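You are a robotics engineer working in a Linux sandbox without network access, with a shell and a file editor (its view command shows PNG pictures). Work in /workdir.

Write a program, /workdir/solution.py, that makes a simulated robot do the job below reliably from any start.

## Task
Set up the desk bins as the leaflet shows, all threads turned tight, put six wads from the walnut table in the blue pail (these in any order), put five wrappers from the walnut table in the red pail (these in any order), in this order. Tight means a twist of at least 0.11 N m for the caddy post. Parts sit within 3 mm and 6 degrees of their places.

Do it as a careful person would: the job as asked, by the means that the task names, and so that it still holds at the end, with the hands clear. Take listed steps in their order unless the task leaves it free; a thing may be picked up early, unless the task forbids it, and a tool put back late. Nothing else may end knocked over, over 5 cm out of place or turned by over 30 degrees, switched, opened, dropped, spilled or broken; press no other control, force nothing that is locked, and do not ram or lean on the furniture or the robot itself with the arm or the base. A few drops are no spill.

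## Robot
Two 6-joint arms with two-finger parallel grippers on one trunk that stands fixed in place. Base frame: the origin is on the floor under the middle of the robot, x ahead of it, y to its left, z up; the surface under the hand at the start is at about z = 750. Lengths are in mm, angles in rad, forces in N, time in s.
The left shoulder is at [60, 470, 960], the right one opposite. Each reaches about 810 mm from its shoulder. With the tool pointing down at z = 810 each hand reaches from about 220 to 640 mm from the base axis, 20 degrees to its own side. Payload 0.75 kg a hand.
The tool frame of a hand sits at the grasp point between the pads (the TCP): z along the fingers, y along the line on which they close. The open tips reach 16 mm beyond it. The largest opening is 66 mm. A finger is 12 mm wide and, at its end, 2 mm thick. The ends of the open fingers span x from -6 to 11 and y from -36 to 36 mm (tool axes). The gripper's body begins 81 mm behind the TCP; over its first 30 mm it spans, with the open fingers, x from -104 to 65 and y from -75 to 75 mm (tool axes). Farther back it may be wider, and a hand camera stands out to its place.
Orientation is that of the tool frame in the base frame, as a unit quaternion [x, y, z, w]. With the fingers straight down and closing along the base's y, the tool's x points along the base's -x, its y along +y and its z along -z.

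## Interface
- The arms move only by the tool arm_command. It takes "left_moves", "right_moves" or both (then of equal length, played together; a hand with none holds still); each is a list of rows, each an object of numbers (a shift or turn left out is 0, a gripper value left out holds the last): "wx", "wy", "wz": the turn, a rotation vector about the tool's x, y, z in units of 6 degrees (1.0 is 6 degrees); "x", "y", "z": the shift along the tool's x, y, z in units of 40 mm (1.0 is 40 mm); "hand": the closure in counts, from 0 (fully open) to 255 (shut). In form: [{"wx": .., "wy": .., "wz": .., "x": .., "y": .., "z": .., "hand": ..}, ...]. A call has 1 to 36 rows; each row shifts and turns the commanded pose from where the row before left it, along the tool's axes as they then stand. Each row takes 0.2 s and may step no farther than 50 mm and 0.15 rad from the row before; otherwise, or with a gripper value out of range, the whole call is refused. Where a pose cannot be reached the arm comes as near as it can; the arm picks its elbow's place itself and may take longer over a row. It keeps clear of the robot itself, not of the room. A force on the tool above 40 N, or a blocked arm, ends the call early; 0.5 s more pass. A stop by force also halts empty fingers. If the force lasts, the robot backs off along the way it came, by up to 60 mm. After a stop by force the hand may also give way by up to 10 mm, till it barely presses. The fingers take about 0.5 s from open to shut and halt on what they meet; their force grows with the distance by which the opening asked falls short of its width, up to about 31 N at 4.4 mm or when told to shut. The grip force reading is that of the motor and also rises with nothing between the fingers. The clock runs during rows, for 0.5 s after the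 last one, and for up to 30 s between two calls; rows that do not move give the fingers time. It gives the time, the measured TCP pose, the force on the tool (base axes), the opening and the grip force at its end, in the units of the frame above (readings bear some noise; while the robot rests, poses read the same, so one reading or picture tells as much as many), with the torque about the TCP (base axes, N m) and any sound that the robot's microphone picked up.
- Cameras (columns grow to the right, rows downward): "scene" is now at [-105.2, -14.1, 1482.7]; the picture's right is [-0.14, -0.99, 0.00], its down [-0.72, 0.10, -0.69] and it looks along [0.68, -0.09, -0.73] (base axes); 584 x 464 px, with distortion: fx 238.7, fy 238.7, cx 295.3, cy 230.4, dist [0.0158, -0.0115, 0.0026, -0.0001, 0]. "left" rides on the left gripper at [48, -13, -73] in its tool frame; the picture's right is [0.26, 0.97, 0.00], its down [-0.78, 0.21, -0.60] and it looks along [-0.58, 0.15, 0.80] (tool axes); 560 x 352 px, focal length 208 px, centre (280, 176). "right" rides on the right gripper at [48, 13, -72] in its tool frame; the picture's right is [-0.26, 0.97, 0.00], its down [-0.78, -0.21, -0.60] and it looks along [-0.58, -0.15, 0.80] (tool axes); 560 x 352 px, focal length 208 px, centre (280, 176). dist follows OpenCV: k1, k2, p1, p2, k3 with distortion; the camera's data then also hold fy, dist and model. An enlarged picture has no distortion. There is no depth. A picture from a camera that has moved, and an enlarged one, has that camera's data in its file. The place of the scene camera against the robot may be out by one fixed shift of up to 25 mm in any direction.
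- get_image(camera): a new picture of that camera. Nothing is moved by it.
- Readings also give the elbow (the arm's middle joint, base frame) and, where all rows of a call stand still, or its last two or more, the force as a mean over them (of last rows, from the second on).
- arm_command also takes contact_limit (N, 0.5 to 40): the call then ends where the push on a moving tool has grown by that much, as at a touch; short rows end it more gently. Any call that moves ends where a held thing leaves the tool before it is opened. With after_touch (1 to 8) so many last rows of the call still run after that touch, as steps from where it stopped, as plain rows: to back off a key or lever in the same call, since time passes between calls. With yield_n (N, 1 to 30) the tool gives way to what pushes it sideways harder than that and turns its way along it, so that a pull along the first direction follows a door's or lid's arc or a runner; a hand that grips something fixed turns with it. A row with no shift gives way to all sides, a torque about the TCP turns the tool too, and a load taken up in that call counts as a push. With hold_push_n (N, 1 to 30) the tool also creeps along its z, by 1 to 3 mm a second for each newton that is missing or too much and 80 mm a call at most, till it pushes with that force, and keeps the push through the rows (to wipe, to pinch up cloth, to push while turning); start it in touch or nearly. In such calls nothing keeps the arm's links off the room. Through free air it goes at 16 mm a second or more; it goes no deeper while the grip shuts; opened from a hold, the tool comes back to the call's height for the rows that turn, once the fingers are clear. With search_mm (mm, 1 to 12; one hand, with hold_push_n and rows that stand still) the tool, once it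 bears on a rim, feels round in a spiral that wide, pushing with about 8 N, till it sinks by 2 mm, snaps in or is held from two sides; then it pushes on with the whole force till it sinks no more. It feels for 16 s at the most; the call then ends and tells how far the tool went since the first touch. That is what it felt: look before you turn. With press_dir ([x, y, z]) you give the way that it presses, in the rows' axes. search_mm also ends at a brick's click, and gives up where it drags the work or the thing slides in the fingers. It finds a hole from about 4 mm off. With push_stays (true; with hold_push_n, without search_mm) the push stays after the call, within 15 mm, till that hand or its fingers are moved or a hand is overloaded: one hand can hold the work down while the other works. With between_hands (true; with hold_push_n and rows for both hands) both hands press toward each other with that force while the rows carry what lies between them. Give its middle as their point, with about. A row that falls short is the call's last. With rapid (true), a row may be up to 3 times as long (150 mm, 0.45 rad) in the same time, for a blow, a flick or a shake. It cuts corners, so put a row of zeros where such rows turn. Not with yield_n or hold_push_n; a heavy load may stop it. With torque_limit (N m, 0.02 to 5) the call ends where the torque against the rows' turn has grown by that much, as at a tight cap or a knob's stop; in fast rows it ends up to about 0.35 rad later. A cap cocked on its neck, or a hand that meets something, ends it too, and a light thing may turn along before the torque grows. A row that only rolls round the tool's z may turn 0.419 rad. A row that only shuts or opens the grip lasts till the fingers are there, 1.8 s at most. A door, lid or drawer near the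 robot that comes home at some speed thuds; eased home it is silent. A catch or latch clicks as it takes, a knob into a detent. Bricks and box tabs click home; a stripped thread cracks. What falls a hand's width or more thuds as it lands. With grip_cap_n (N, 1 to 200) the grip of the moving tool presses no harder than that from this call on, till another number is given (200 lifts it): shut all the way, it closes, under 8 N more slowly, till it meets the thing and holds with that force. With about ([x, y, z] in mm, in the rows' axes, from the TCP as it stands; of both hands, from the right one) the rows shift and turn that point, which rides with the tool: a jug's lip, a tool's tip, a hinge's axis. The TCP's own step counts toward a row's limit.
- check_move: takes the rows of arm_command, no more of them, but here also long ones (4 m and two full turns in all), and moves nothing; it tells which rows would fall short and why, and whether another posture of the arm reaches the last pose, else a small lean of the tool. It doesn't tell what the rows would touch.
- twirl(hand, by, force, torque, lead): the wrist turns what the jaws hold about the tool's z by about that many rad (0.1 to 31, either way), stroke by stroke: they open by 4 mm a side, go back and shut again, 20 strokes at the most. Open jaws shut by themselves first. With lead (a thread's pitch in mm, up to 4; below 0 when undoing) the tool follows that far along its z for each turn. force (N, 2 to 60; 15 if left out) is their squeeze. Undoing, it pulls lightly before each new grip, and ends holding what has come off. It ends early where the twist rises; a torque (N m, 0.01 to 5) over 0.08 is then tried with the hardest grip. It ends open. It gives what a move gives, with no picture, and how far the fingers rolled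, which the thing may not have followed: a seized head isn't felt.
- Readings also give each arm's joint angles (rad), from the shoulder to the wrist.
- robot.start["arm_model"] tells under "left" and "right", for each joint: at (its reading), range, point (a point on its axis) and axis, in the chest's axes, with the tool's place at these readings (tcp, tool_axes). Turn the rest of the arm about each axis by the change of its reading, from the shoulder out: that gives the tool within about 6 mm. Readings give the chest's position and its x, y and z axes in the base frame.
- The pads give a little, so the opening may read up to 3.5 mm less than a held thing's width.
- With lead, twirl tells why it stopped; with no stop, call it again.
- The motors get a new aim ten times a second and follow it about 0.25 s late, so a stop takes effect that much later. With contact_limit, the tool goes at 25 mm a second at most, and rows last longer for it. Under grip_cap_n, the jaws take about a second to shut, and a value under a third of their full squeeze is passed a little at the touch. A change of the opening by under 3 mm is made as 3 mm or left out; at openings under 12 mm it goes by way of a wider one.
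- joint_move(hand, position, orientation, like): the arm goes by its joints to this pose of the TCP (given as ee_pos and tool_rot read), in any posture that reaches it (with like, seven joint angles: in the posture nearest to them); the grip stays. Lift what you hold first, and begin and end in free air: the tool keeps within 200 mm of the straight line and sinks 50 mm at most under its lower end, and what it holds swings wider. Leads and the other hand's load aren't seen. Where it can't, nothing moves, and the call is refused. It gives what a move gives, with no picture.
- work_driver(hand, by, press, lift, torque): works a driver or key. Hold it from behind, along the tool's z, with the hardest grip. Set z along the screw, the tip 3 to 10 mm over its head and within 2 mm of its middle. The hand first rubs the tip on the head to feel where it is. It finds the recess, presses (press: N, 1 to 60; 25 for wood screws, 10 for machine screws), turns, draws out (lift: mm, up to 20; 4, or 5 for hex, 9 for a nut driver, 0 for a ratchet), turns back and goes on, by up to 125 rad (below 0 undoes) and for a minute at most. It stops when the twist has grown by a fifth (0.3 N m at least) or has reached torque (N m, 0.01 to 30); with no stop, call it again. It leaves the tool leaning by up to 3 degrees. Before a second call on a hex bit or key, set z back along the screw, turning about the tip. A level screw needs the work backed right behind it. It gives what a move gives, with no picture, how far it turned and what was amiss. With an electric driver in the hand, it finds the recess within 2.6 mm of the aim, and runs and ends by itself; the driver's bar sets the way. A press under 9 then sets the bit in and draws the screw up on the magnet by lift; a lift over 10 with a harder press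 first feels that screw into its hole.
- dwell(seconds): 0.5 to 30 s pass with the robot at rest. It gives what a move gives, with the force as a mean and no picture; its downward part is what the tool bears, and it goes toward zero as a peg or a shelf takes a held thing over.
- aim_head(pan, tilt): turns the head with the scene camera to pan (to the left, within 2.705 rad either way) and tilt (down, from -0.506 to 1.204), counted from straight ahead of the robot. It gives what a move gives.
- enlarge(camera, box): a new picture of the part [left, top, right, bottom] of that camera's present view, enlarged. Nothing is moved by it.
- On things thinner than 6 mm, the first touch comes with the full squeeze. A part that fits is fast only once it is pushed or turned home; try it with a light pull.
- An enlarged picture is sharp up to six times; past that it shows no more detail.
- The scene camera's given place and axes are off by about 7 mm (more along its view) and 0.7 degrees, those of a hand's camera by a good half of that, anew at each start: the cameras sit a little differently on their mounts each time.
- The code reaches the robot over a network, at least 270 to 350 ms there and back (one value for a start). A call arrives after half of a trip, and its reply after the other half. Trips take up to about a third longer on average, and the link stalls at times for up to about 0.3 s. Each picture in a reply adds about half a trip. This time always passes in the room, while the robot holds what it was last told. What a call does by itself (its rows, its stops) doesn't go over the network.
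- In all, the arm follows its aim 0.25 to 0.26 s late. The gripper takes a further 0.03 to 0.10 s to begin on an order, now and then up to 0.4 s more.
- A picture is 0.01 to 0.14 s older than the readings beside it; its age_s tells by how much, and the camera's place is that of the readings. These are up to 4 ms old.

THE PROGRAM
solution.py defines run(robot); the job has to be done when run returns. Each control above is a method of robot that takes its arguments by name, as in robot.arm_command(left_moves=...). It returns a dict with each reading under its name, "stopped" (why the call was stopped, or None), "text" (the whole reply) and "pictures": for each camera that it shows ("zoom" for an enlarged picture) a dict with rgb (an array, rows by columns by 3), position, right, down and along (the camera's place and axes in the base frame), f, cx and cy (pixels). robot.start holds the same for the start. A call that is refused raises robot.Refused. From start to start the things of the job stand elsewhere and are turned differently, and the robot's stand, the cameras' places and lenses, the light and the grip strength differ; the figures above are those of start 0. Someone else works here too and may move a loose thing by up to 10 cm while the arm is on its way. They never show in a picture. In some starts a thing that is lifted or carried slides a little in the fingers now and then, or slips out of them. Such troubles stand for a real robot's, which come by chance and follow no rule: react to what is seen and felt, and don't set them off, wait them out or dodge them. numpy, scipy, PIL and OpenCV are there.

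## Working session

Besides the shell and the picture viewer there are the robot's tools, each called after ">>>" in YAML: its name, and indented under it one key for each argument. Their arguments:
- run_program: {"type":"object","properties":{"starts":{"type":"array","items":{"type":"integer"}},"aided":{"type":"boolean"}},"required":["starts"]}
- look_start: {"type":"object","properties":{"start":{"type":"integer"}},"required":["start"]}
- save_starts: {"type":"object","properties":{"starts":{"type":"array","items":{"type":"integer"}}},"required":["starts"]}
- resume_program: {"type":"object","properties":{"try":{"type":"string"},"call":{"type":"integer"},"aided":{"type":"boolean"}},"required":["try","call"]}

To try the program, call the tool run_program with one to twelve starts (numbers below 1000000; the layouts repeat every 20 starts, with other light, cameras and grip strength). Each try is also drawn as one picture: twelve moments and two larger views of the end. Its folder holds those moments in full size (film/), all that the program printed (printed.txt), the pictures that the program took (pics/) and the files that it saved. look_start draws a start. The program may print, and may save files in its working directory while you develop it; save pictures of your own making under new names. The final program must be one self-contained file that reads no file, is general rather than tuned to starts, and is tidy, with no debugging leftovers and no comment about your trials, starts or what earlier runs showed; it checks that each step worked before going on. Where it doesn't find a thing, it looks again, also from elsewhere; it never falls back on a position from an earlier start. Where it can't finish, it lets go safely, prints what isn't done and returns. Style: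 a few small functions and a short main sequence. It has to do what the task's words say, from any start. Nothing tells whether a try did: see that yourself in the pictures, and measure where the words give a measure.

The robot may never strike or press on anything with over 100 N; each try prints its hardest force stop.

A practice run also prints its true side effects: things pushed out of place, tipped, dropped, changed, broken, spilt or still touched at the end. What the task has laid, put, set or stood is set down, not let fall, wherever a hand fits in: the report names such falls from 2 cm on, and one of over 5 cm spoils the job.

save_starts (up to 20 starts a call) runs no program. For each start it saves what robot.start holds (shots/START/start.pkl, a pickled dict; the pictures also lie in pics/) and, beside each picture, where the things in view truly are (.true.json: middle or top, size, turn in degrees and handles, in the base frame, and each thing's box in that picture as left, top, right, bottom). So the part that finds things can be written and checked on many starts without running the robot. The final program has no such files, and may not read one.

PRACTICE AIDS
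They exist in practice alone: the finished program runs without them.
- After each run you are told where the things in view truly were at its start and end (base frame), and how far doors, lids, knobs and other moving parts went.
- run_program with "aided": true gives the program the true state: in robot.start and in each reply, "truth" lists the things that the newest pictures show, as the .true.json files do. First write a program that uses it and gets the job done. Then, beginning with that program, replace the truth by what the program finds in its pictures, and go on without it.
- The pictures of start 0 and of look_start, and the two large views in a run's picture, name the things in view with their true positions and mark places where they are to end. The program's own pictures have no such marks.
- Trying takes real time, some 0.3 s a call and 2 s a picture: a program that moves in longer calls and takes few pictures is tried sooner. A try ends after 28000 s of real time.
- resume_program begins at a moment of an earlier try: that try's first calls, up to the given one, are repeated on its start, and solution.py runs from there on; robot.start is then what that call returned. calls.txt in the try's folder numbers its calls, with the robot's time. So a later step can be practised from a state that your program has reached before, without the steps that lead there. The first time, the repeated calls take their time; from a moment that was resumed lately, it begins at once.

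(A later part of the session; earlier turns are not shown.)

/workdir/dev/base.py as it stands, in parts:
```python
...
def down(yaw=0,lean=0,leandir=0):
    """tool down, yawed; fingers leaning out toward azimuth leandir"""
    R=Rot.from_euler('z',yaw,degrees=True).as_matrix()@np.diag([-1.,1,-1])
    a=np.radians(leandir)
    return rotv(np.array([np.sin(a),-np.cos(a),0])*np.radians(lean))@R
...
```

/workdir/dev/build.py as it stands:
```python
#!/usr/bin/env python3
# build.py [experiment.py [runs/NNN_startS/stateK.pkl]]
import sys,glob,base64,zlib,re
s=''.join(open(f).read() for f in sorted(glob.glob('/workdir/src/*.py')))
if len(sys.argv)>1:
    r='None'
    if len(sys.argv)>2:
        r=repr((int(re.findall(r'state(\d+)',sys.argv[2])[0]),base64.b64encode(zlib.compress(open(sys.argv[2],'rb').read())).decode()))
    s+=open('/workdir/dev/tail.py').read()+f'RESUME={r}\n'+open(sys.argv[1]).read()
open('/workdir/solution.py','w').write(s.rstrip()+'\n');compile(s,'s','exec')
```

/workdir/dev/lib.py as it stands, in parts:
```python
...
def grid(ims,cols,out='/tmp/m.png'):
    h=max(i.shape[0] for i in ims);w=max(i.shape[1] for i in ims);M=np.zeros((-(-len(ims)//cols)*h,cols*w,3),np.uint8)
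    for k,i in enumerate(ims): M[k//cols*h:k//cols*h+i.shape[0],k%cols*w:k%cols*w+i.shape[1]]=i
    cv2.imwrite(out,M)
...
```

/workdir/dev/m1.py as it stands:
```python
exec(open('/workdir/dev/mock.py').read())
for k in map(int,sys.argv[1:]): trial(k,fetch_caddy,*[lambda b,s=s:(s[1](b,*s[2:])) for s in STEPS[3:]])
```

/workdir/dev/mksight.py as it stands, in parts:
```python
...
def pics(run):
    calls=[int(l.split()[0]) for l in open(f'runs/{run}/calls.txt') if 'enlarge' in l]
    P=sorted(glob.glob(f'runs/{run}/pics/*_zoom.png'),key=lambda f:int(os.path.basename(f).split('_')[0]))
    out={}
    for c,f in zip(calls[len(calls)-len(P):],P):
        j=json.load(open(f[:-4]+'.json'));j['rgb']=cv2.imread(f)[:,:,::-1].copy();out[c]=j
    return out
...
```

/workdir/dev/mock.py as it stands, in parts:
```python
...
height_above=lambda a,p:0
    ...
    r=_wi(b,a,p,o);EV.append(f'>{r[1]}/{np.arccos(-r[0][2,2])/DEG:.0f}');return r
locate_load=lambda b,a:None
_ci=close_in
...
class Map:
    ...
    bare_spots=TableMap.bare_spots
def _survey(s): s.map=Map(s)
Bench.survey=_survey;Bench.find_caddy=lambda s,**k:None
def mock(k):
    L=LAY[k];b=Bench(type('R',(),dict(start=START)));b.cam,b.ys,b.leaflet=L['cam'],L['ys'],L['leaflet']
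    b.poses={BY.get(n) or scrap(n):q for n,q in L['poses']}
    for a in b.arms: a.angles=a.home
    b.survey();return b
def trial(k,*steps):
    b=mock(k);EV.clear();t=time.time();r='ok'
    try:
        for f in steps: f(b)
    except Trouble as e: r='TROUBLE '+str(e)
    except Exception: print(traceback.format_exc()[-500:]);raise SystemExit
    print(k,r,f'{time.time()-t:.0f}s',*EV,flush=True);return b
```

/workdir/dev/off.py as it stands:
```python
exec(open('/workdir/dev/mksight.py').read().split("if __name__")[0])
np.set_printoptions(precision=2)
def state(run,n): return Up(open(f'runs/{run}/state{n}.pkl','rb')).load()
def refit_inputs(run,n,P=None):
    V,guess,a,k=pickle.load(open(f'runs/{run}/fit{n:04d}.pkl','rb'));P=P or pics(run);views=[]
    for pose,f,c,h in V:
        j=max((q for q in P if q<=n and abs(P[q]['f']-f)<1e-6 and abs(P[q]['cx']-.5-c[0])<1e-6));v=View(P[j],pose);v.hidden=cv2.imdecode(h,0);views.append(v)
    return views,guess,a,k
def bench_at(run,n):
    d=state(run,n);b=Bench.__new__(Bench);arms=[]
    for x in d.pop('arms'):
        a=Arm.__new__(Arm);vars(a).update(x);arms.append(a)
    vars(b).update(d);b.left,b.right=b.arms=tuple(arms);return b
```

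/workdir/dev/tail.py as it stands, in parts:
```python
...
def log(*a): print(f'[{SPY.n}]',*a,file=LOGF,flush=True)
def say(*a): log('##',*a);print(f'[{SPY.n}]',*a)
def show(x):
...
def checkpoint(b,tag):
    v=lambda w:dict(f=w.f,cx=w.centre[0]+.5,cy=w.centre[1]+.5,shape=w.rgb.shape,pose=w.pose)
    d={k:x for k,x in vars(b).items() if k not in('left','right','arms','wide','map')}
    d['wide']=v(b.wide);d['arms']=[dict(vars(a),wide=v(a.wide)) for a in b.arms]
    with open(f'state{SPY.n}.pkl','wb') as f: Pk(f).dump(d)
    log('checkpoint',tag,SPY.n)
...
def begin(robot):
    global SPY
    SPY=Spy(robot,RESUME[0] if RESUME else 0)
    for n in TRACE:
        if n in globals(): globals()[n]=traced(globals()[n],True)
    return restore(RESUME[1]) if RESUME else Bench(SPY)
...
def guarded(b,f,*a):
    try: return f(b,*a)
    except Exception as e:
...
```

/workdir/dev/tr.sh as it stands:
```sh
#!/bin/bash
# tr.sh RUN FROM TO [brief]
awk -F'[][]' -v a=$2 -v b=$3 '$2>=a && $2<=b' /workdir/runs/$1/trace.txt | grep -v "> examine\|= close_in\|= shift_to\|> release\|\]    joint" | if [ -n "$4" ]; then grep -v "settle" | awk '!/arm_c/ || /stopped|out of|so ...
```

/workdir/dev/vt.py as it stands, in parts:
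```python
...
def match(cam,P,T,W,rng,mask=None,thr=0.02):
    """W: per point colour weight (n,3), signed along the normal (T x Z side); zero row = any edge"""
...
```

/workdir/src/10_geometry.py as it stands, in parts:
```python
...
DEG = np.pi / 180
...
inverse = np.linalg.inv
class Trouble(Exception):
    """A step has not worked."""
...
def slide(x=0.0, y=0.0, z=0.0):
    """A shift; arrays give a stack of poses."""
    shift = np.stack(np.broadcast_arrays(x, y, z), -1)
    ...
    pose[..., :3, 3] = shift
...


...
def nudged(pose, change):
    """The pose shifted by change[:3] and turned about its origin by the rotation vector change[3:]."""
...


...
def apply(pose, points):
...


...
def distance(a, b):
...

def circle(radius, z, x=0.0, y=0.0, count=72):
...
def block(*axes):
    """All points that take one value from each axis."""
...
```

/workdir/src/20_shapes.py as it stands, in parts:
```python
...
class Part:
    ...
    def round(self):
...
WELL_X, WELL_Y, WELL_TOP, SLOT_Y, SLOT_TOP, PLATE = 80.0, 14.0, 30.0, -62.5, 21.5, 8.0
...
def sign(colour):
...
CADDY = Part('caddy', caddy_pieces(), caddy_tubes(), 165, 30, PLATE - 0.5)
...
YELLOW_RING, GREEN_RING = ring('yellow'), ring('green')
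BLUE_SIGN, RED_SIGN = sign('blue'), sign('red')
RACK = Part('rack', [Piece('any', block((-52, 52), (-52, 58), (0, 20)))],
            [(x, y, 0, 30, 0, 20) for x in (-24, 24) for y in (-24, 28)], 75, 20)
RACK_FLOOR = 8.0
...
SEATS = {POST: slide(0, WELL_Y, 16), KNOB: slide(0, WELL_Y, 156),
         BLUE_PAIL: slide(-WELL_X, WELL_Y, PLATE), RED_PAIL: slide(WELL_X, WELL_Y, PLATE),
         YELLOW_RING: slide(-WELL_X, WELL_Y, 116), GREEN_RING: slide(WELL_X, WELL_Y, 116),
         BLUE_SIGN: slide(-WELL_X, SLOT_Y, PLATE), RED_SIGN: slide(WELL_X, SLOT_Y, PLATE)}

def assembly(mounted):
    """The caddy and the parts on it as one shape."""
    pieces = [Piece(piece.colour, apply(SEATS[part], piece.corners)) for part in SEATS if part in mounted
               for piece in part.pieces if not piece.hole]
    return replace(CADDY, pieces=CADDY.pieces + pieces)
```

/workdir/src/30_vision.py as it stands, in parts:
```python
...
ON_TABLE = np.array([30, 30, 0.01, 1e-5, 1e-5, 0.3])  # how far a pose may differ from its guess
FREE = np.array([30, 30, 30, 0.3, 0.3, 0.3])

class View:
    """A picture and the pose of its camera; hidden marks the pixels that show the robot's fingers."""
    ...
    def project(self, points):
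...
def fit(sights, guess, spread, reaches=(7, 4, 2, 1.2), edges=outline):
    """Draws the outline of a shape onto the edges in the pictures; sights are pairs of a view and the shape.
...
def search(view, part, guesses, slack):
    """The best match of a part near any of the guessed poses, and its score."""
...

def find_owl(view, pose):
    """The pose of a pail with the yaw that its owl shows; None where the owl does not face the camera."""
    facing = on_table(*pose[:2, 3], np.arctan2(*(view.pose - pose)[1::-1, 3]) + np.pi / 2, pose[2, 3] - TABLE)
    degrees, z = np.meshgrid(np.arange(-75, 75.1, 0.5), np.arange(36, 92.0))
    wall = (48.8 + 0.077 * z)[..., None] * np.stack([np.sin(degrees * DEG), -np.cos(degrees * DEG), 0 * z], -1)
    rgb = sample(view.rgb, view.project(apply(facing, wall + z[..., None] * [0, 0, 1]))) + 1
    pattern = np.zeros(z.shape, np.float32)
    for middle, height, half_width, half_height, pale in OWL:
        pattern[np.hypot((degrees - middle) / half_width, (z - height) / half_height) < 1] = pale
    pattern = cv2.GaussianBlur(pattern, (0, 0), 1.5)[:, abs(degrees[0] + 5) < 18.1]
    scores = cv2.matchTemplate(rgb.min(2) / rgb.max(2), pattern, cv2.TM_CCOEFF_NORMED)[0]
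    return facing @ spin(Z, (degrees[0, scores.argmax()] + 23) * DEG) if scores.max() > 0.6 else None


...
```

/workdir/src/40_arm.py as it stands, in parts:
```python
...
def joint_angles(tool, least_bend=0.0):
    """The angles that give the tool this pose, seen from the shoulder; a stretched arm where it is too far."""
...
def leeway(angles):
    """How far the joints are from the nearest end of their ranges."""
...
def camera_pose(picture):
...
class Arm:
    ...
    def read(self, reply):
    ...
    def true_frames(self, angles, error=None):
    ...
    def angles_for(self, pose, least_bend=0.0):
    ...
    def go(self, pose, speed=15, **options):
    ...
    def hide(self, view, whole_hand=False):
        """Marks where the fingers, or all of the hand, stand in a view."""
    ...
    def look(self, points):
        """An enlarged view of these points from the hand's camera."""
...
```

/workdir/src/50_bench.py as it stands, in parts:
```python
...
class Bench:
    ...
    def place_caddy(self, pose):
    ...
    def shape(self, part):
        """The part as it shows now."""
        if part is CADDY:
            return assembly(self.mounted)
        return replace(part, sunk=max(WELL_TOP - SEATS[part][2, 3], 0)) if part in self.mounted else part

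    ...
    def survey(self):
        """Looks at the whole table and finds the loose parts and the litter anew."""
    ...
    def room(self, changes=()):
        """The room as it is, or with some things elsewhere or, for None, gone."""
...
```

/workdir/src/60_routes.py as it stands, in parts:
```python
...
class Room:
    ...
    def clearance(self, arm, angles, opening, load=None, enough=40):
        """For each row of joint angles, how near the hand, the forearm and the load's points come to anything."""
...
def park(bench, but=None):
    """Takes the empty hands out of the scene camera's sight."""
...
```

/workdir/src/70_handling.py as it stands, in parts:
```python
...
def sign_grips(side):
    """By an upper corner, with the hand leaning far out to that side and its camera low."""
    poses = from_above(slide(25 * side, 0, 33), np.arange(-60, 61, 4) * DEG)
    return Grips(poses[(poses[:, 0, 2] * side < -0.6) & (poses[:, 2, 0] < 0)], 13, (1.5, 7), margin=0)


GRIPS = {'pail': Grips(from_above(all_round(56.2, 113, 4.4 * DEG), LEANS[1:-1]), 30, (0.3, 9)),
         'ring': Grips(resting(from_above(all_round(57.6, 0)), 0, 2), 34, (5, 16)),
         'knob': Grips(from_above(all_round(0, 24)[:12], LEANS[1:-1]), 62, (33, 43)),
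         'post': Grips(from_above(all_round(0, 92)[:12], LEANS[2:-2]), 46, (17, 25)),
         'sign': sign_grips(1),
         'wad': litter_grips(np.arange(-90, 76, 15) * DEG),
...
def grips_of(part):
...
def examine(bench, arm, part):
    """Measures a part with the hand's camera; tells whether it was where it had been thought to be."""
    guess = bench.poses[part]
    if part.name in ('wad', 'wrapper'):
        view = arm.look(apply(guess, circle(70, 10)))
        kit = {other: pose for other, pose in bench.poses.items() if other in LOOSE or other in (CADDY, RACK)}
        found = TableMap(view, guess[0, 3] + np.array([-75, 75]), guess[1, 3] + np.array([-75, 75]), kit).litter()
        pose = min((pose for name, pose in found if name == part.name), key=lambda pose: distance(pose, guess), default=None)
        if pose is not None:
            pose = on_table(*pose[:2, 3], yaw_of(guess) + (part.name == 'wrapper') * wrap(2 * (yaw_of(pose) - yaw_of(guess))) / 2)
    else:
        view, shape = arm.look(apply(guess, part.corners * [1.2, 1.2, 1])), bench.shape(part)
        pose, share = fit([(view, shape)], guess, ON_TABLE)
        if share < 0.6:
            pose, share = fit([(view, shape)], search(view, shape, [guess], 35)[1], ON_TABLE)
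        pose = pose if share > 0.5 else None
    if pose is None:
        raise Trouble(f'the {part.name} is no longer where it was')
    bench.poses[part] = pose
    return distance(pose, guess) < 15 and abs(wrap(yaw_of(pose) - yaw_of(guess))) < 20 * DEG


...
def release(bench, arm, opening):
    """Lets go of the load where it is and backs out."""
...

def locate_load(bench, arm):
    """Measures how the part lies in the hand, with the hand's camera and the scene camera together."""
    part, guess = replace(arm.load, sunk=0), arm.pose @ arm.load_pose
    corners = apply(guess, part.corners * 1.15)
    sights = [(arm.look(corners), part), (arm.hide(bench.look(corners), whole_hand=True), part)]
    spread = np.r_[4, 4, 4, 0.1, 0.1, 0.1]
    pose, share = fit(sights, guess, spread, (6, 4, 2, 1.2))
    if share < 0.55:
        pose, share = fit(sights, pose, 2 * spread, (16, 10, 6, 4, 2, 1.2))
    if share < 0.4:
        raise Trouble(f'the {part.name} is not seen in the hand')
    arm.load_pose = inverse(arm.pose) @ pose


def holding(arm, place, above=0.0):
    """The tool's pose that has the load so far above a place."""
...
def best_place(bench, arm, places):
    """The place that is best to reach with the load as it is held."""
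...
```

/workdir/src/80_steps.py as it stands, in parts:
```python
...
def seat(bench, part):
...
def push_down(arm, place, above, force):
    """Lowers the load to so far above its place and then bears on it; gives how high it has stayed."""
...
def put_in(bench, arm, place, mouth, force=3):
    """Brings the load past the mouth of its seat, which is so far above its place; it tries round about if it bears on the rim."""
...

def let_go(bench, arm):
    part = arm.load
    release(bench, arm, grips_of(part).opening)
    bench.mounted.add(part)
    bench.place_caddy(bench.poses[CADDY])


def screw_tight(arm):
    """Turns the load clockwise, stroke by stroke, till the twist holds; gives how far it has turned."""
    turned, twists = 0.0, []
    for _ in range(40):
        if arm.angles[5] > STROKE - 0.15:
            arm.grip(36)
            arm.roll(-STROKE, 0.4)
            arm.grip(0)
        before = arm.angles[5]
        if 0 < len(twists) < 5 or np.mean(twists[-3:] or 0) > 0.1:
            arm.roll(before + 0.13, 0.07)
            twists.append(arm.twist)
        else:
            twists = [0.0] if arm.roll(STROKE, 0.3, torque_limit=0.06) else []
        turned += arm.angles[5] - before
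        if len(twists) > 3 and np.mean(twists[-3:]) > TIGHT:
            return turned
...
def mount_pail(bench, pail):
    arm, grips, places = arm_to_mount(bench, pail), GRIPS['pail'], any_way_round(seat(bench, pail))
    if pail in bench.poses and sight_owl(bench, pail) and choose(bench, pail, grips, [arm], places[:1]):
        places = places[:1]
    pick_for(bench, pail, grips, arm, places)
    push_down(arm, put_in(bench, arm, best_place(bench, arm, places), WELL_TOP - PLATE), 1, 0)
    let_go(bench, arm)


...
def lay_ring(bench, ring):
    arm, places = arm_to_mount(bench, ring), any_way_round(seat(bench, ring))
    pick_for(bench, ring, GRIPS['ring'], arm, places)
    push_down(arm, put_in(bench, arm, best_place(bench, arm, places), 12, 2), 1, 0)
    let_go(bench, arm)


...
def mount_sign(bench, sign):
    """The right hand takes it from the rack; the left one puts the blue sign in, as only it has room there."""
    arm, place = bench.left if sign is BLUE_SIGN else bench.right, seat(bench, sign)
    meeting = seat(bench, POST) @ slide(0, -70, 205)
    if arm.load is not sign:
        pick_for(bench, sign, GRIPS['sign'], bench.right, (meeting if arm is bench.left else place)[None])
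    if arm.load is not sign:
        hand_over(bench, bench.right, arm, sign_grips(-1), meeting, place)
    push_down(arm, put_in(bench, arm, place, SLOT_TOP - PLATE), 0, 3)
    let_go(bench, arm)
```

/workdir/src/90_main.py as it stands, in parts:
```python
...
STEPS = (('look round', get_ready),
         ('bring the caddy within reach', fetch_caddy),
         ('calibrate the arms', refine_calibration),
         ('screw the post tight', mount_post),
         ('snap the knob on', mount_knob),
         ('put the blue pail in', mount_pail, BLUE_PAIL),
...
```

```bash
cd /workdir && W=190 dev/tr.sh 043_start3 470 532 | grep -v "settle\|^.*= examine" | awk '!/arm_c/ || /snap|stopp/ || $1>"[519]"'; W=640 python3 dev/pic.py 043_start3:f$(grep "fit red sign" runs/043_start3/trace.txt | tail -1 | tr -d '[]' | cut -d' ' -f1) 2
```

```text
[474] fit caddy <[345.3 7.2 750. ] y-86.9 t0.0> d [ 0. -0.1 0. 0. 0. -0.1] share 0.73
[474] STEP snap the yellow ring home
[477] fit yellow ring <[354.3 88. 866. ] y-86.9 t0.0> d [-0.7 0.1 0. 0. -0. 0. ] share 0.59
[477] fit yellow ring <[354.3 88. 866. ] y-86.9 t0.0> d [-1.9 0.7 0. 0. -0. 0. ] share 0.59
[478] > snap_home left <[354.3 88. 863. ] y123.1 t0.0>
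[482] arm_c l n=2 p=[340.2 87.8 861.9] F=[ 2. -2.9 20.2] w=64.0 t=884.6 heard: snap
[483] = snap_home left <[354.3 88. 863. ] y123.1 t0.0> -> True 0.0s
[485] checkpoint snap the yellow ring home 485
[485] STEP lay the green ring on
[485] > pick_for green ring . right a(12, 4, 4)
[485] > close_in right green ring . <[-55.6 14.9 19.8] y-105.0 t20.0>
[490] fit green ring <[ 701.7 -328.5 750. ] y-0.0 t0.0> d [ 1.7 -1.1 0. 0. 0. 0. ] share 1.00
[495] > put_in right <[363.7 -71.9 866. ] y33.1 t0.0> 12 2
[498] fit green ring <[367.3 -84.7 889.7] y33.3 t0.6> d [ 0.7 -1.5 1. 0.1 -0.7 -0. ] share 0.95
[500] fit caddy <[345.3 7.8 750. ] y-86.8 t0.0> d [-0.1 0.6 0. -0. -0. 0.1] share 0.66
[502] > push_down right <[363.6 -71.3 866. ] y33.2 t0.0> 4 2
[504] = push_down right <[363.6 -71.3 866. ] y33.2 t0.0> 4 2 -> 2.97 0.0s
[504] = put_in right <[363.7 -71.9 866. ] y33.1 t0.0> 12 2 -> <[363.6 -71.3 866. ] y33.2 t0.0> 0.7s
[504] > push_down right <[363.6 -71.3 866. ] y33.2 t0.0> 1 0
[506] = push_down right <[363.6 -71.3 866. ] y33.2 t0.0> 1 0 -> 1.44 0.0s
[509] checkpoint lay the green ring on 509
[509] STEP snap the green ring home
[512] fit green ring <[362.8 -71.9 866. ] y-86.8 t0.0> d [-0.9 -0.7 0. -0. -0. 0. ] share 0.72
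[513] > snap_home right <[362.8 -71.9 863. ] y-56.8 t0.0>
[517] arm_c r n=3 p=[347.1 -76.5 858.7] F=[ 1.6 0.8 21.4] w=63.6 t=937.8 heard: snap
[518] = snap_home right <[362.8 -71.9 863. ] y-56.8 t0.0> -> True 0.0s
[520] arm_c r n=5 p=[347.3 -75.5 909.9] F=[-0.3 -0.5 -2.9] w=45.5 t=942.4
[520] checkpoint snap the green ring home 520
[520] STEP put the red sign in
[520] > pick_for red sign . right a(1, 4, 4)
[520] > close_in right red sign . <[25. 0. 33.] y0.0 t48.0>
[521] arm_c r n=1 p=[347.2 -75.6 910.4] F=[ 1. 1.6 -3.2] w=66.0 t=943.7
[522] arm_c r n=13 p=[ 452.4 -390.9 834.7] F=[0.3 0.1 0.8] w=66.0 t=947.5
[523] fit red sign <[ 460.3 -336.3 758. ] y-89.6 t0.0> d [ -6.4 -22.7 -0. -0. -0. 0.6] share 0.61
[523] > close_in right red sign . <[25. 0. 33.] y0.0 t48.0>
[524] arm_c r n=1 p=[ 447.2 -415. 835. ] F=[-3.4 0.8 -0.2] w=66.0 t=949.0
[525] fit red sign <[ 460. -335. 758.] y-89.8 t0.0> d [-0.3 1.3 0. 0. -0. -0.2] share 0.60
[526] arm_c r n=1 p=[ 447.1 -415. 835.1] F=[-1.6 1.1 0.3] w=13.4 t=950.9
[527] arm_c r n=4 p=[ 448.1 -385.6 809.8] F=[ 0.2 -0.2 1.1] w=13.4 t=952.5
[528] arm_c r n=4 {'contact_limit': 10} p=[ 448.3 -364.9 790. ] F=[ 0.5 -0.5 1.5] w=13.4 t=954.5
[529] arm_c r n=1 {'grip_cap_n': 200} p=[ 447.7 -364.1 789.8] F=[0.2 1.1 1. ] w=0.0 t=955.6
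[530] arm_c r n=1 p=[ 447.6 -364.4 789.6] F=[-3. 0.2 0.2] w=0.0 t=956.6
[531] arm_c r n=1 p=[ 447.7 -364.5 789.6] F=[-1.3 0.2 0.4] w=13.0 t=957.9
[532] arm_c r n=4 p=[ 448.2 -399.1 818.6] F=[ 0. -0.2 -3.1] w=13.0 t=959.5
[532] ! close_in the fingers missed the red sign
[532] ! pick_for the fingers missed the red sign
[532] ## FAILED mount_sign Trouble('the fingers missed the red sign')
[532] checkpoint failed 532
```

View /tmp/m.png

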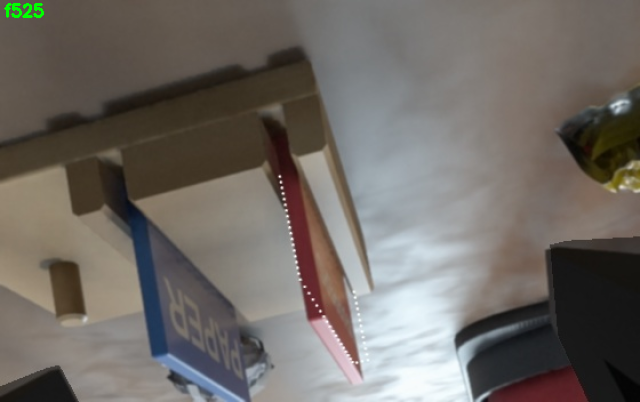

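```bash
cd /workdir && python3 - <<'E'
def sub(f,a,b):
    s=open(f).read();assert s.count(a)==1,(f,a,s.count(a));open(f,'w').write(s.replace(a,b))
sub('src/70_handling.py',"slide(25 * side, 0, 33)","slide(25 * side, 0, 41)")
sub('src/70_handling.py',"""        pose, share = fit([(view, shape)], guess, ON_TABLE)
        if share < 0.6:
            pose, share = fit([(view, shape)], search(view, shape, [guess], 35)[1], ON_TABLE)
        pose = pose if share > 0.5 else None
""","""        if part in SIGNS:  # the hand's camera sees it edge on, and tells only how far ahead it is
            pose = match(arm.hide(bench.look(apply(guess, circle(60, 20))), whole_hand=True), shape, guess)
            pose = pose if pose is None else fit([(view, shape)], pose, AHEAD, (6, 3, 1.5))[0]
        else:
            pose = match(view, shape, guess)
""")
sub('src/30_vision.py',"FREE = np","AHEAD = np.array([5, 0.01, 0.01, 1e-5, 1e-5, 1e-5])\nFREE = np")
sub('src/30_vision.py',"def find_owl",'''def match(view, part, guess):
    """The pose of a part that is at the guess or near it; else None."""
    pose, share = fit([(view, part)], guess, ON_TABLE)
    if share < 0.6:
        pose, share = fit([(view, part)], search(view, part, [guess], 35)[1], ON_TABLE)
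    return pose if share > 0.5 else None


def find_owl''')
sub('src/20_shapes.py',"BLUE_SIGN, RED_SIGN = sign('blue'), sign('red')","BLUE_SIGN, RED_SIGN = SIGNS = sign('blue'), sign('red')")
E
cat > dev/x3.py <<'E'
def run(robot):
  try:
    b=begin(robot);A=b.right;S=RED_SIGN;place=seat(b,S)
    guarded(b,pick_for,S,GRIPS['sign'],A,place[None]);say(show(A.load_pose),A.load_pose[:3,1]);checkpoint(b,'held')
    guarded(b,line_up,A,place,23.5);say(show(A.load_pose),A.load_pose[:3,1]);checkpoint(b,'above')
    place=seat(b,S);P=apply(place,block((-45,45),(-12,12),(0,60)));A.look(P);b.look(P);A.look(apply(place,block((15,40),(-8,8),(8,30))))
  except SystemExit: pass
E
python3 dev/build.py dev/x3.py runs/043_start3/state520.pkl
```

```text
(no output)
```

>>> resume_program:
  try: "043_start3"
  call: 520

```text
start 3: the program ran to its end; ended at 967 s after 19 calls; force stops 0; side effects: bins red sign is still touched; picture: runs/044_start3/film.png
truly, at the start (base frame, mm): bin caddy middle [616.0, 103.0, 765.0], turned -85.0 degrees; blue pail middle [640.0, 370.0, 810.0], turned -84.0 degrees; blue sign middle [485.0, -315.0, 779.0], turned -90.0 degrees; red pail middle [687.0, -163.0, 810.0], turned -101.0 degrees; red sign middle [450.0, -315.0, 779.0], turned -90.0 degrees; caddy post middle [520.0, -315.0, 834.0], turned 90.0 degrees; carrying knob middle [576.0, 491.0, 767.0], turned -90.0 degrees; yellow pail ring middle [767.0, 570.0, 758.0], turned -134.0 degrees; green pail ring middle [687.0, -332.0, 758.0], turned -107.0 degrees; wad middle [535.0, 302.0, 763.0], turned -100.0 degrees; wad middle [294.0, 55.0, 763.0], turned 72.0 degrees; wad middle [569.0, -139.0, 763.0], turned -7.0 degrees; wad middle [387.0, 314.0,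 762.0], turned 172.0 degrees; wad middle [435.0, 398.0, 761.0], turned -159.0 degrees; wad middle [274.0, -313.0, 762.0], turned -61.0 degrees; wrapper middle [448.0, 513.0, 760.0], turned -126.0 degrees
truly, at the end (base frame, mm): bin caddy middle [331.0, 5.0, 765.0], turned -87.0 degrees; blue pail middle [340.0, 86.0, 818.0], turned -85.0 degrees; blue sign middle [484.0, -315.0, 779.0], turned -90.0 degrees; red pail middle [348.0, -75.0, 818.0], turned -88.0 degrees; red sign middle [273.0, -79.0, 801.0], turned -87.0 degrees; caddy post middle [345.0, 5.0, 842.0], turned -162.0 degrees; carrying knob middle [345.0, 6.0, 925.0], turned 3.0 degrees; yellow pail ring middle [340.0, 86.0, 874.0], turned -158.0 degrees; green pail ring middle [348.0, -75.0, 874.0], turned -75.0 degrees; wad middle [294.0, 341.0, 763.0], turned 64.0 degrees; wad middle [514.0, -197.0, 763.0], turned -6.0 degrees; wad middle [435.0, 398.0, 761.0], turned -159.0 degrees; wad middle [387.0, 314.0, 762.0], turned 172.0 degrees; wad middle [274.0, -313.0, 762.0], turned -61.0 degrees; wrapper middle [337.0, -368.0, 760.0], turned -99.0 degrees; red pail top [348.0, -75.0, 762.0], turned -88.0 degrees
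[530] <[12.6 -0.4 46. ] y0.5 t47.8> [ 0. -1. -0.]
[536] <[11.6 -0.7 45.7] y0.2 t47.8> [-0. -1. -0.]
```

```bash
cd /workdir && W=190 dev/tr.sh 044_start3 520 540 | grep "fit\|settle"; W=520 python3 dev/pic.py 044_start3:f524,f533,f535,537,538,539 3
```

```text
[524] fit red sign <[ 463.3 -311.9 758. ] y-90.4 t0.0> d [-3.5 1.7 -0. 0. -0. -0.3] share 1.00
[524] fit red sign <[ 464. -311.9 758. ] y-90.4 t0.0> d [ 0.7 0. 0. -0. 0. -0. ] share 0.44
[526] settle [-1.1 -1.2 -1.7 -0.1 -0.1 0.2] -> [-1.1 -1.2 -1.7 -0.1 -0.1 0.2] 0
[533] fit red sign <[278.7 -89. 788.2] y-86.7 t0.6> d [ 0. 0.8 1. 0.2 -0.2 0.1] share 0.87
[535] fit caddy <[345.1 7.3 750. ] y-86.9 t0.0> d [-0.1 -0.5 0. 0. -0. -0.1] share 0.58
[536] settle [ 0. -0.4 -0.2 -0.1 -0.1 0.3] -> [ 0. -0.4 -0.2 -0.1 -0.1 0.3] 0
```

View /tmp/m.png

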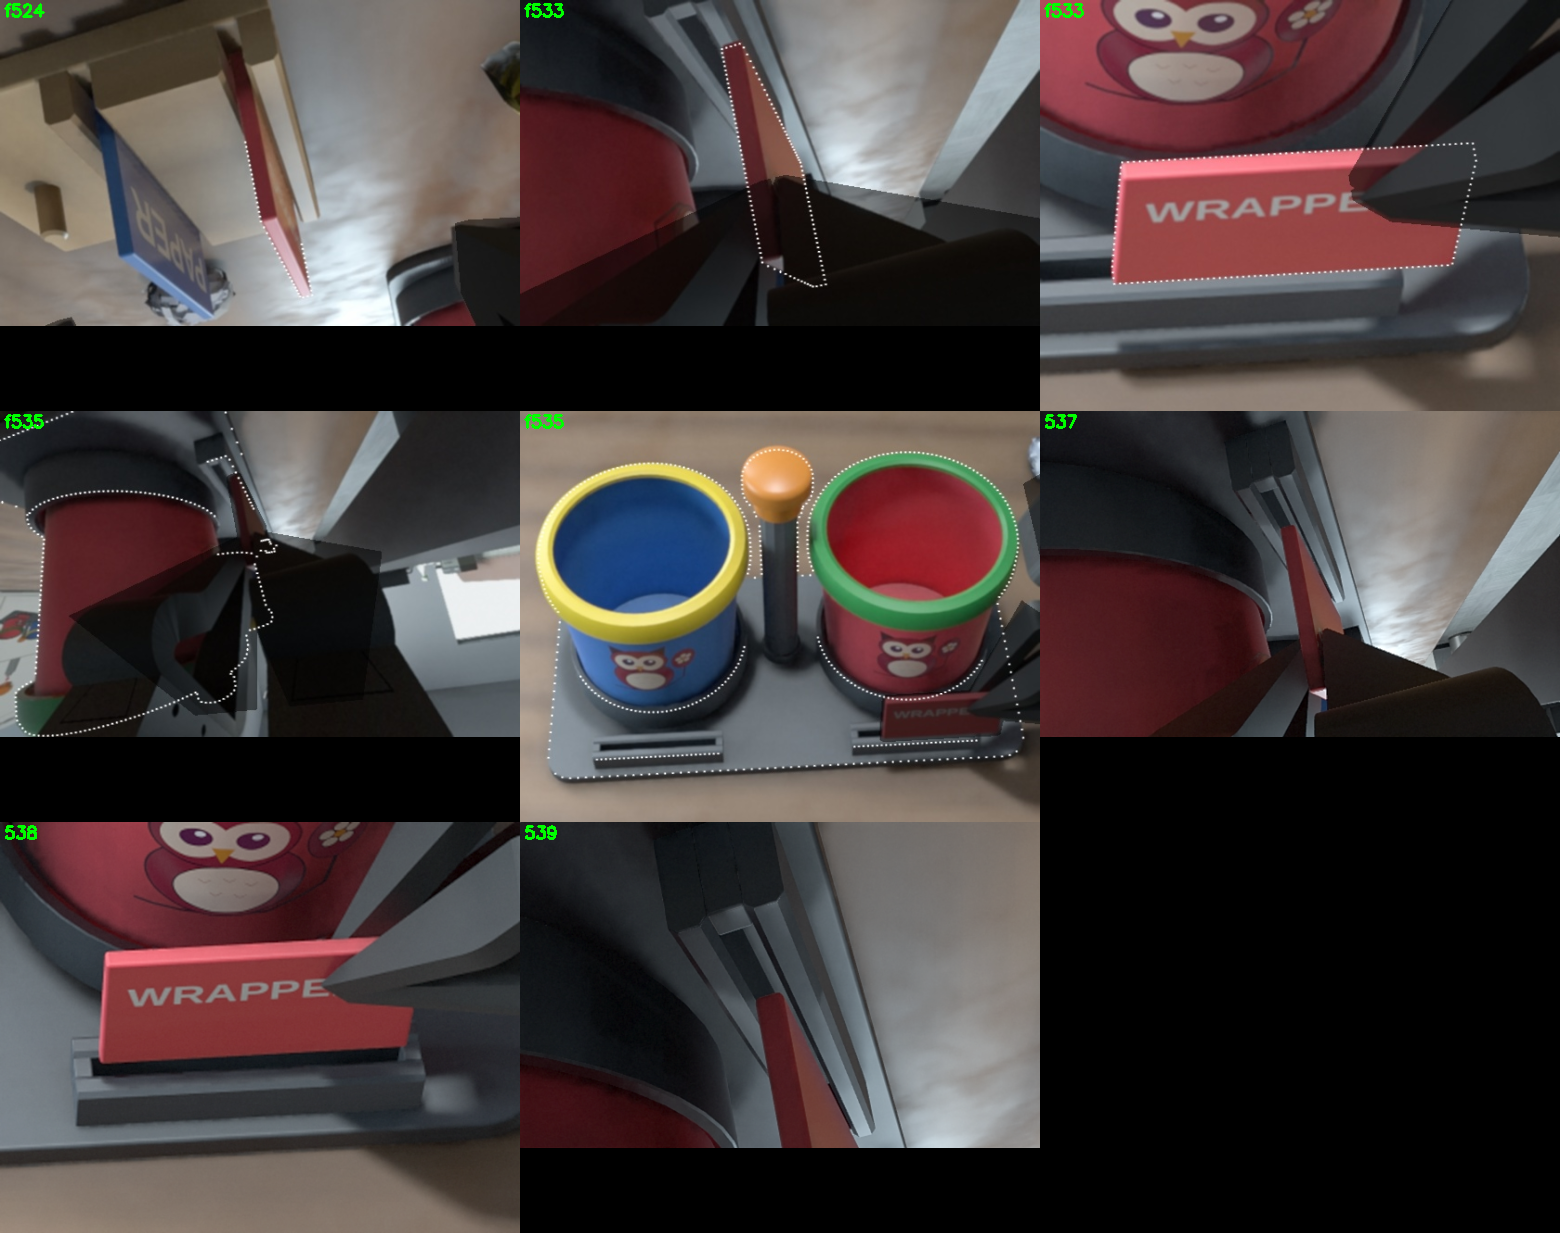

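```bash
cd /workdir && python3 - <<'E'
def sub(f,a,b):
    s=open(f).read();assert s.count(a)==1,(f,a,s.count(a));open(f,'w').write(s.replace(a,b))
sub('src/20_shapes.py',"""(-52, 58), (0, 20)))],
            [(x, y, 0, 30, 0, 20) for x in (-24, 24) for y in (-24, 28)], 75, 20)""","""(-52, 58), (0, 29)))],
            [(x, y, 0, 30, 0, 29) for x in (-24, 24) for y in (-24, 28)], 75, 29)""")
sub('dev/mock.py',"except Trouble as e: r='TROUBLE '+str(e)","except Trouble as e: r='TROUBLE '+str(e)+' '+'/'.join(f.name for f in traceback.extract_tb(e.__traceback__)[1:])")
E
(python3 dev/m1.py 0 1 2 3 4 5 & python3 dev/m1.py 6 7 8 9 10 11; wait) 2>&1 | sed 's/s [lr]:.*r:post0.*r:ring[0-9]*/s/' | cut -c1-150
```

```text
0 ok 14s r:sign48 r:sign40 l:sign48 l:wad0 >40/0 l:wad0 >40/0 l:wad0 >40/0 r:wad10 >15/16 r:wad0 >15/16 r:wad0 >15/16 r:wrap10 >40/0 r:wrap0 >40/0 r:w
6 ok 14s r:sign48 r:sign40 l:sign48 l:wad0 >40/0 l:wad0 >40/0 l:wad0 >40/0 r:wad0 >15/16 r:wad0 >15/16 r:wad50 >15/16 r:wrap10 >40/0 r:wrap0 >40/0 r:w
7 TROUBLE the right arm has no clear way <lambda>/mount_sign/pick_for/take/close_in/close_in/travel/route 10s r:sign48 r:sign40
1 TROUBLE the right arm has no clear way <lambda>/mount_sign/pick_for/take/close_in/close_in/travel/route 22s r:sign48 r:sign40
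2 TROUBLE the right arm has no clear way <lambda>/mount_sign/pick_for/take/close_in/close_in/travel/route 6s r:sign48 r:sign40
8 ok 28s r:sign48 r:sign40 l:sign48 l:wad0 >40/0 l:wad0 >40/0 l:wad0 >40/0 l:wad0 >40/0 l:wad40 >40/0 r:wad0 >15/16 r:wrap10 >40/0 r:wrap0 >40/0 r:wra
3 TROUBLE the right arm has no clear way <lambda>/mount_sign/pick_for/take/close_in/close_in/travel/route 10s r:sign48 r:sign40
9 TROUBLE the right arm has no clear way <lambda>/mount_sign/pick_for/take/close_in/close_in/travel/route 6s r:sign48 r:sign40
4 TROUBLE the right arm has no clear way <lambda>/mount_sign/pick_for/take/close_in/close_in/travel/route 8s r:sign48 r:sign40
10 TROUBLE the right arm has no clear way <lambda>/mount_sign/pick_for/take/close_in/close_in/travel/route 11s r:sign48 r:sign40
5 ok 13s r:sign48 r:sign40 l:sign48 l:wad0 >40/0 l:wad10 >40/0 l:wad0 >40/0 l:wad0 >40/0 l:wad0 >40/0 l:wad40 >40/0 r:wrap10 >40/0 r:wrap40 >40/0 l:wr
11 TROUBLE the right arm has no clear way <lambda>/mount_sign/pick_for/take/close_in/close_in/travel/route 13s r:sign48 r:sign40
```

```bash
cd /workdir && python3 - <<'E'
def sub(f,a,b):
    s=open(f).read();assert s.count(a)==1,(f,a,s.count(a));open(f,'w').write(s.replace(a,b))
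sub('src/70_handling.py',"def locate_load(bench, arm):","def locate_load(bench, arm, sunk=0.0):")
sub('src/70_handling.py',"replace(arm.load, sunk=0), arm","replace(arm.load, sunk=sunk), arm")
sub('src/80_steps.py','''def let_go(bench, arm):
    part = arm.load
    release(bench, arm, grips_of(part).opening)
    bench.mounted.add(part)
    bench.place_caddy(bench.poses[CADDY])
''','''def let_go(bench, arm):
    """Lets go of the load and looks whether it has stayed in its seat."""
    part = arm.load
    release(bench, arm, grips_of(part).opening)
    bench.mounted.add(part)
    park(bench)
    bench.survey()
    pose = match(bench.look(apply(seat(bench, part), part.corners)), bench.shape(part), seat(bench, part))
    if pose is None or distance(pose, seat(bench, part)) > 6:
        bench.mounted.remove(part)
        raise Trouble(f'the {part.name} has not stayed in its seat')


def stand_in(bench, arm, places, mouth, force):
    """Puts the load in its seat and lets go once it is seen to be all the way down."""
    place = put_in(bench, arm, best_place(bench, arm, places), mouth)
    push_down(arm, place, 0.5, force)
    locate_load(bench, arm, mouth)
    if height_above(arm, place) > 3.5:
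        arm.go(holding(arm, place, mouth + 15), 6)
        raise Trouble(f'the {arm.load.name} does not go all the way down')
    let_go(bench, arm)
''')
sub('src/80_steps.py',"""    push_down(arm, put_in(bench, arm, best_place(bench, arm, places), WELL_TOP - PLATE), 1, 0)
    let_go(bench, arm)
""","""    stand_in(bench, arm, places, WELL_TOP - PLATE, 0)
""")
sub('src/80_steps.py',"""    push_down(arm, put_in(bench, arm, best_place(bench, arm, places), 12, 2), 1, 0)
    let_go(bench, arm)
""","""    stand_in(bench, arm, places, 12, 0)
""")
sub('src/80_steps.py',"""    push_down(arm, put_in(bench, arm, place, SLOT_TOP - PLATE), 0, 3)
    let_go(bench, arm)
""","""    stand_in(bench, arm, [place], SLOT_TOP - PLATE, 3)
""")
sub('src/70_handling.py',"def locate_load","def locate_load")
sub('src/70_handling.py',"    part, guess = replace(arm.load, sunk=sunk), arm.pose @ arm.load_pose","    part, guess = replace(arm.load, sunk=sunk * (arm.load.height > 30)), arm.pose @ arm.load_pose") if 0 else None
sub('src/80_steps.py',"    locate_load(bench, arm, mouth)\n","    locate_load(bench, arm, hidden_foot(arm.load))\n")
sub('src/50_bench.py',"replace(part, sunk=max(WELL_TOP - SEATS[part][2, 3], 0)) if part","replace(part, sunk=hidden_foot(part)) if part")
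sub('src/20_shapes.py',"def assembly(",'''def hidden_foot(part):
    """How much of a part's foot may be hidden when it is in its seat."""
    return max(WELL_TOP - SEATS[part][2, 3], 0)


def assembly(''')
sub('dev/mock.py',"locate_load=lambda b,a:None","locate_load=lambda b,a,s=0:None\nBench.look=lambda *a:None\nmatch=lambda v,s,g:g")
sub('dev/mock.py',"def _survey(s): s.map=Map(s)","def _survey(s): s.place_caddy(s.poses[CADDY]);s.map=Map(s)")
E
cat > dev/x3.py <<'E'
def run(robot):
  try:
    b=begin(robot)
    for name,f,*a in STEPS[13:15]:
        log('STEP',name);guarded(b,f,*a);checkpoint(b,name)
  except SystemExit: pass
E
(python3 dev/m1.py 0 1 2 3 4 5 & python3 dev/m1.py 6 7 8 9 10 11; wait) 2>&1 | sed 's/s [lr]:.*r:post0.*r:ring[0-9]*/s/' | cut -c1-110; python3 dev/build.py dev/x3.py runs/044_start3/state536.pkl
```

```text
0 ok 15s r:sign48 r:sign40 l:sign48 l:wad0 >40/0 l:wad0 >40/0 l:wad0 >40/0 r:wad10 >15/16 r:wad0 >15/16 r:wad0
6 ok 16s r:sign48 r:sign40 l:sign48 l:wad0 >40/0 l:wad0 >40/0 l:wad0 >40/0 r:wad0 >15/16 r:wad0 >15/16 r:wad50
7 ok 19s r:sign48 r:sign40 l:sign48 l:wad10 >40/0 l:wad0 >40/0 l:wad0 >40/0 l:wad0 >40/0 r:wad0 >15/16 r:wad0 
1 ok 30s r:sign48 r:sign40 l:sign48 l:wad0 >40/0 l:wad0 >40/0 l:wad0 >40/0 r:wad0 >15/16 r:wad0 >15/16 r:wad0 
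2 ok 15s r:sign48 r:sign40 l:sign48 l:wad0 >40/0 l:wad0 >40/0 l:wad0 >40/0 r:wad10 >15/16 r:wad0 >15/16 r:wad4
8 ok 27s r:sign48 r:sign40 l:sign48 l:wad0 >40/0 l:wad0 >40/0 l:wad0 >40/0 l:wad0 >40/0 l:wad40 >40/0 r:wad0 >
9 ok 14s r:sign48 r:sign40 l:sign48 l:wad10 >40/0 l:wad0 >40/0 l:wad0 >40/0 l:wad0 >40/0 r:wad10 >15/16 r:wad0
3 ok 18s r:sign48 r:sign40 l:sign48 l:wad10 >40/0 l:wad0 >40/0 l:wad0 >40/0 l:wad0 >40/0 r:wad10 >15/16 r:wad1
4 ok 17s r:sign48 r:sign40 l:sign48 l:wad0 >40/0 l:wad0 >40/0 l:wad0 >40/0 l:wad0 >40/0 r:wad0 >15/16 r:wad10 
10 ok 20s r:sign48 r:sign40 l:sign48 l:wad0 >40/0 l:wad10 >40/0 l:wad0 >40/0 l:wad0 >40/0 l:wad0 >40/0 l:wad0 
5 ok 15s r:sign48 r:sign40 l:sign48 l:wad0 >40/0 l:wad10 >40/0 l:wad0 >40/0 l:wad0 >40/0 l:wad0 >40/0 l:wad40 
11 ok 22s r:sign48 r:sign40 l:sign48 l:wad0 >40/0 l:wad0 >40/0 r:wad10 >15/16 r:wad0 >15/16 r:wad0 >15/16 r:wa
```

>>> resume_program:
  try: "044_start3"
  call: 536

```text
start 3: the program ran to its end; ended at 983 s after 14 calls; force stops 0; side effects: bins red sign is still touched; bins red ring is still touched; picture: runs/045_start3/film.png
truly, at the start (base frame, mm): bin caddy middle [616.0, 103.0, 765.0], turned -85.0 degrees; blue pail middle [640.0, 370.0, 810.0], turned -84.0 degrees; blue sign middle [485.0, -315.0, 779.0], turned -90.0 degrees; red pail middle [687.0, -163.0, 810.0], turned -101.0 degrees; red sign middle [450.0, -315.0, 779.0], turned -90.0 degrees; caddy post middle [520.0, -315.0, 834.0], turned 90.0 degrees; carrying knob middle [576.0, 491.0, 767.0], turned -90.0 degrees; yellow pail ring middle [767.0, 570.0, 758.0], turned -134.0 degrees; green pail ring middle [687.0, -332.0, 758.0], turned -107.0 degrees; wad middle [535.0, 302.0, 763.0],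 turned -100.0 degrees; wad middle [294.0, 55.0, 763.0], turned 72.0 degrees; wad middle [569.0, -139.0, 763.0], turned -7.0 degrees; wad middle [387.0, 314.0, 762.0], turned 172.0 degrees; wad middle [435.0, 398.0, 761.0], turned -159.0 degrees; wad middle [274.0, -313.0, 762.0], turned -61.0 degrees; wrapper middle [448.0, 513.0, 760.0], turned -126.0 degrees
truly, at the end (base frame, mm): bin caddy middle [331.0, 5.0, 765.0], turned -87.0 degrees; blue pail middle [340.0, 86.0, 818.0], turned -85.0 degrees; red pail middle [349.0, -73.0, 820.0], turned -90.0 degrees; red sign middle [271.0, -79.0, 807.0], turned -86.0 degrees; caddy post middle [345.0, 5.0, 842.0], turned -162.0 degrees; carrying knob middle [345.0, 6.0, 925.0], turned 3.0 degrees; yellow pail ring middle [340.0, 86.0, 874.0], turned -158.0 degrees; green pail ring middle [351.0, -71.0, 876.0], turned -77.0 degrees; wad middle [294.0, 341.0, 763.0], turned 64.0 degrees; wad middle [514.0, -197.0, 763.0], turned -6.0 degrees; wad middle [435.0, 398.0, 761.0], turned -159.0 degrees; wad middle [387.0, 314.0, 762.0], turned 172.0 degrees; wad middle [274.0, -313.0, 762.0], turned -61.0 degrees; wrapper middle [337.0, -368.0, 760.0], turned -99.0 degrees; red pail top [347.0, -75.0, 764.0], turned -90.0 degrees; wrapper middle [353.0, -291.0, 760.0], turned -60.0 degrees
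[550] FAILED mount_sign Trouble('the red sign does not go all the way down')
```

```bash
cd /workdir && W=190 dev/tr.sh 045_start3 536 550; W=520 python3 dev/pic.py 045_start3:f549 2
```

```text
[536] STEP put the red sign in
[536] > put_in right <[287. -75.9 758. ] y-86.9 t0.0> 13.50
[537] arm_c r n=10 p=[ 265.7 -117.7 826. ] F=[1. 1.3 1.8] w=2.9 t=968.8
[539] fit red sign <[275.5 -88.4 786.5] y-87.0 t0.2> d [-0.4 0.6 -0. 0.1 0.4 -0.2] share 0.85
[541] fit caddy <[345.1 6.9 750. ] y-87.0 t0.0> d [-0.1 -0.5 -0. 0. -0. -0.1] share 0.60
[542] arm_c r n=2 p=[ 276. -105.6 819.3] F=[-2.3 -2.6 1.4] w=2.9 t=972.4
[542] settle [-0.7 -0.2 -1.4 0. 0.1 0.1] -> [-0.7 -0.2 -1.4 0. 0.1 0.1] 0
[543] arm_c r n=1 p=[ 276.3 -105.7 814.3] F=[-3. -1.9 1.6] w=2.9 t=973.4
[543] > push_down right <[286.8 -76.3 758. ] y-87.0 t0.0> 5.50 3
[544] arm_c r n=4 p=[ 279.6 -104.6 805.7] F=[-2.4 -4.7 8. ] w=2.9 t=975.0
[545] arm_c r n=3 p=[ 279. -105.1 803.7] F=[2.2 1.8 5.2] w=2.9 t=976.5
[545] = push_down right <[286.8 -76.3 758. ] y-87.0 t0.0> 5.50 3 -> 6.62 0.0s
[545] = put_in right <[287. -75.9 758. ] y-86.9 t0.0> 13.50 -> <[286.8 -76.3 758. ] y-87.0 t0.0> 0.5s
[545] > push_down right <[286.8 -76.3 758. ] y-87.0 t0.0> 0.50 3
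[546] arm_c r n=4 p=[ 279.8 -105.6 800.2] F=[-0.8 -5.5 7.4] w=2.9 t=978.1
[547] arm_c r n=2 p=[ 279.3 -105.6 799.8] F=[1.6 0.1 7.9] w=2.9 t=979.3
[547] = push_down right <[286.8 -76.3 758. ] y-87.0 t0.0> 0.50 3 -> 2.77 0.0s
[549] fit red sign <[289.5 -72.1 765.4] y-88.2 t10.0> d [ 0.4 4.1 4.6 9.7 -0.5 -1.2] share 1.00
[550] arm_c r n=9 p=[ 275.4 -102.8 826.2] F=[-0.3 0.3 -2.9] w=2.9 t=983.1
[550] ## FAILED mount_sign Trouble('the red sign does not go all the way down')
[550] checkpoint failed 550
```

View /tmp/m.png

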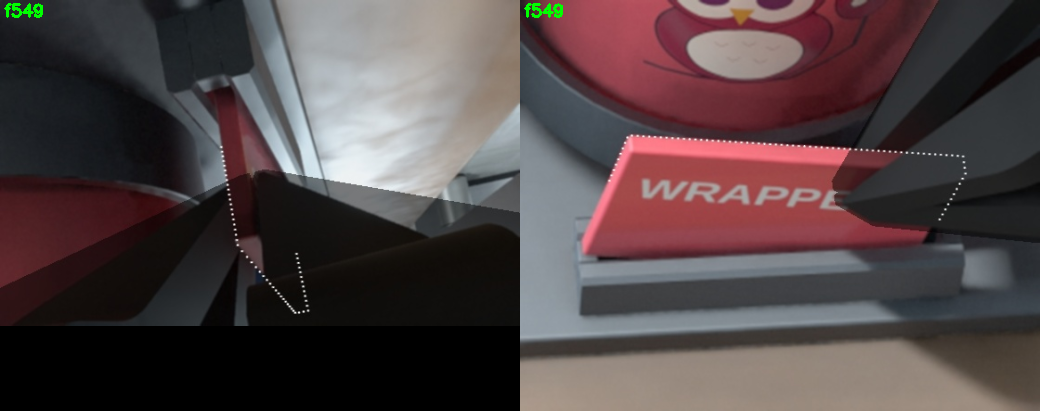

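```bash
cd /workdir && cat > dev/t14.py <<'E'
exec(open('/workdir/dev/off.py').read())
b=bench_at('044_start3',536);P=pics('044_start3');A=b.right
def lines(im,v,T,segs,c):
    for s in segs:
        u=v.project(apply(T,np.array(s,float)));u=(((u+.5)*K-.5)*16).round().astype(np.int32);cv2.polylines(im,[u],False,c,1,cv2.LINE_AA,4)
def rect(a,b_,z): return [(-a,-b_,z),(a,-b_,z),(a,b_,z),(-a,b_,z),(-a,-b_,z)]
K=1.45;out=[]
for c in (539,538):
    if c==539:
        ang=joint_angles(inverse(A.shoulder)@camera_pose(P[c])@inverse(A.given_mount));v=View(P[c],A.true_frames(ang)[-1]@nudged(A.mount,A.error[11:]))
    else: v=View(P[c],state('044_start3',536)['wide']['pose'])
    im=cv2.resize((255*(np.clip(v.rgb[:,:,::-1],0,255)/255.)**.5).astype(np.uint8),None,fx=K,fy=K,interpolation=cv2.INTER_CUBIC)
    T=b.poses[CADDY]@slide(80,SLOT_Y,0)
    lines(im,v,T,[rect(40,6.5,21.5),rect(40,6.5,8)],(0,255,0));lines(im,v,T,[rect(36,2.25,20)],(0,255,255))
    lines(im,v,A.pose@A.load_pose,[rect(34.8,2,0)],(255,255,0));out.append(im)
grid(out,2)
print(A.pose@A.load_pose)
for lean in range(40,61,4):
    g=[p for p in GRIPS['sign'].poses if abs(np.arccos(-p[2,2])/DEG-lean)<1][0]
    an=A.angles_for(slide(z=np.array([0,10,20,25,30,40]))@seat(b,RED_SIGN)@g);print(lean,b.room().clearance(A,an,4),leeway(an))
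E
python3 dev/t14.py
```

```text
[[  0.06   1.    -0.   286.98]
 [ -1.     0.06   0.   -76.47]
 [  0.     0.     1.   781.26]
 [  0.     0.     0.     1.  ]]
40 [-6.52 -3.63 -4.62 -4.62 -2.04 -2.86] [0.23 0.23 0.23 0.23 0.23 0.24]
44 [-1.49 -1.49 -2.34 -2.34 -1.4  -1.4 ] [0.29 0.29 0.28 0.28 0.28 0.28]
48 [3.34 3.34 0.02 0.02 0.02 0.11] [0.29 0.35 0.35 0.35 0.35 0.34]
52 [7.43 6.66 2.43 2.43 1.67 1.66] [0.18 0.23 0.27 0.3  0.32 0.37]
56 [9.86 8.23 4.86 4.86 3.46 3.13] [0.1  0.14 0.18 0.2  0.22 0.26]
60 [11.25  9.81  7.35  7.28  5.42  4.36] [0.03 0.06 0.09 0.11 0.13 0.17]
```

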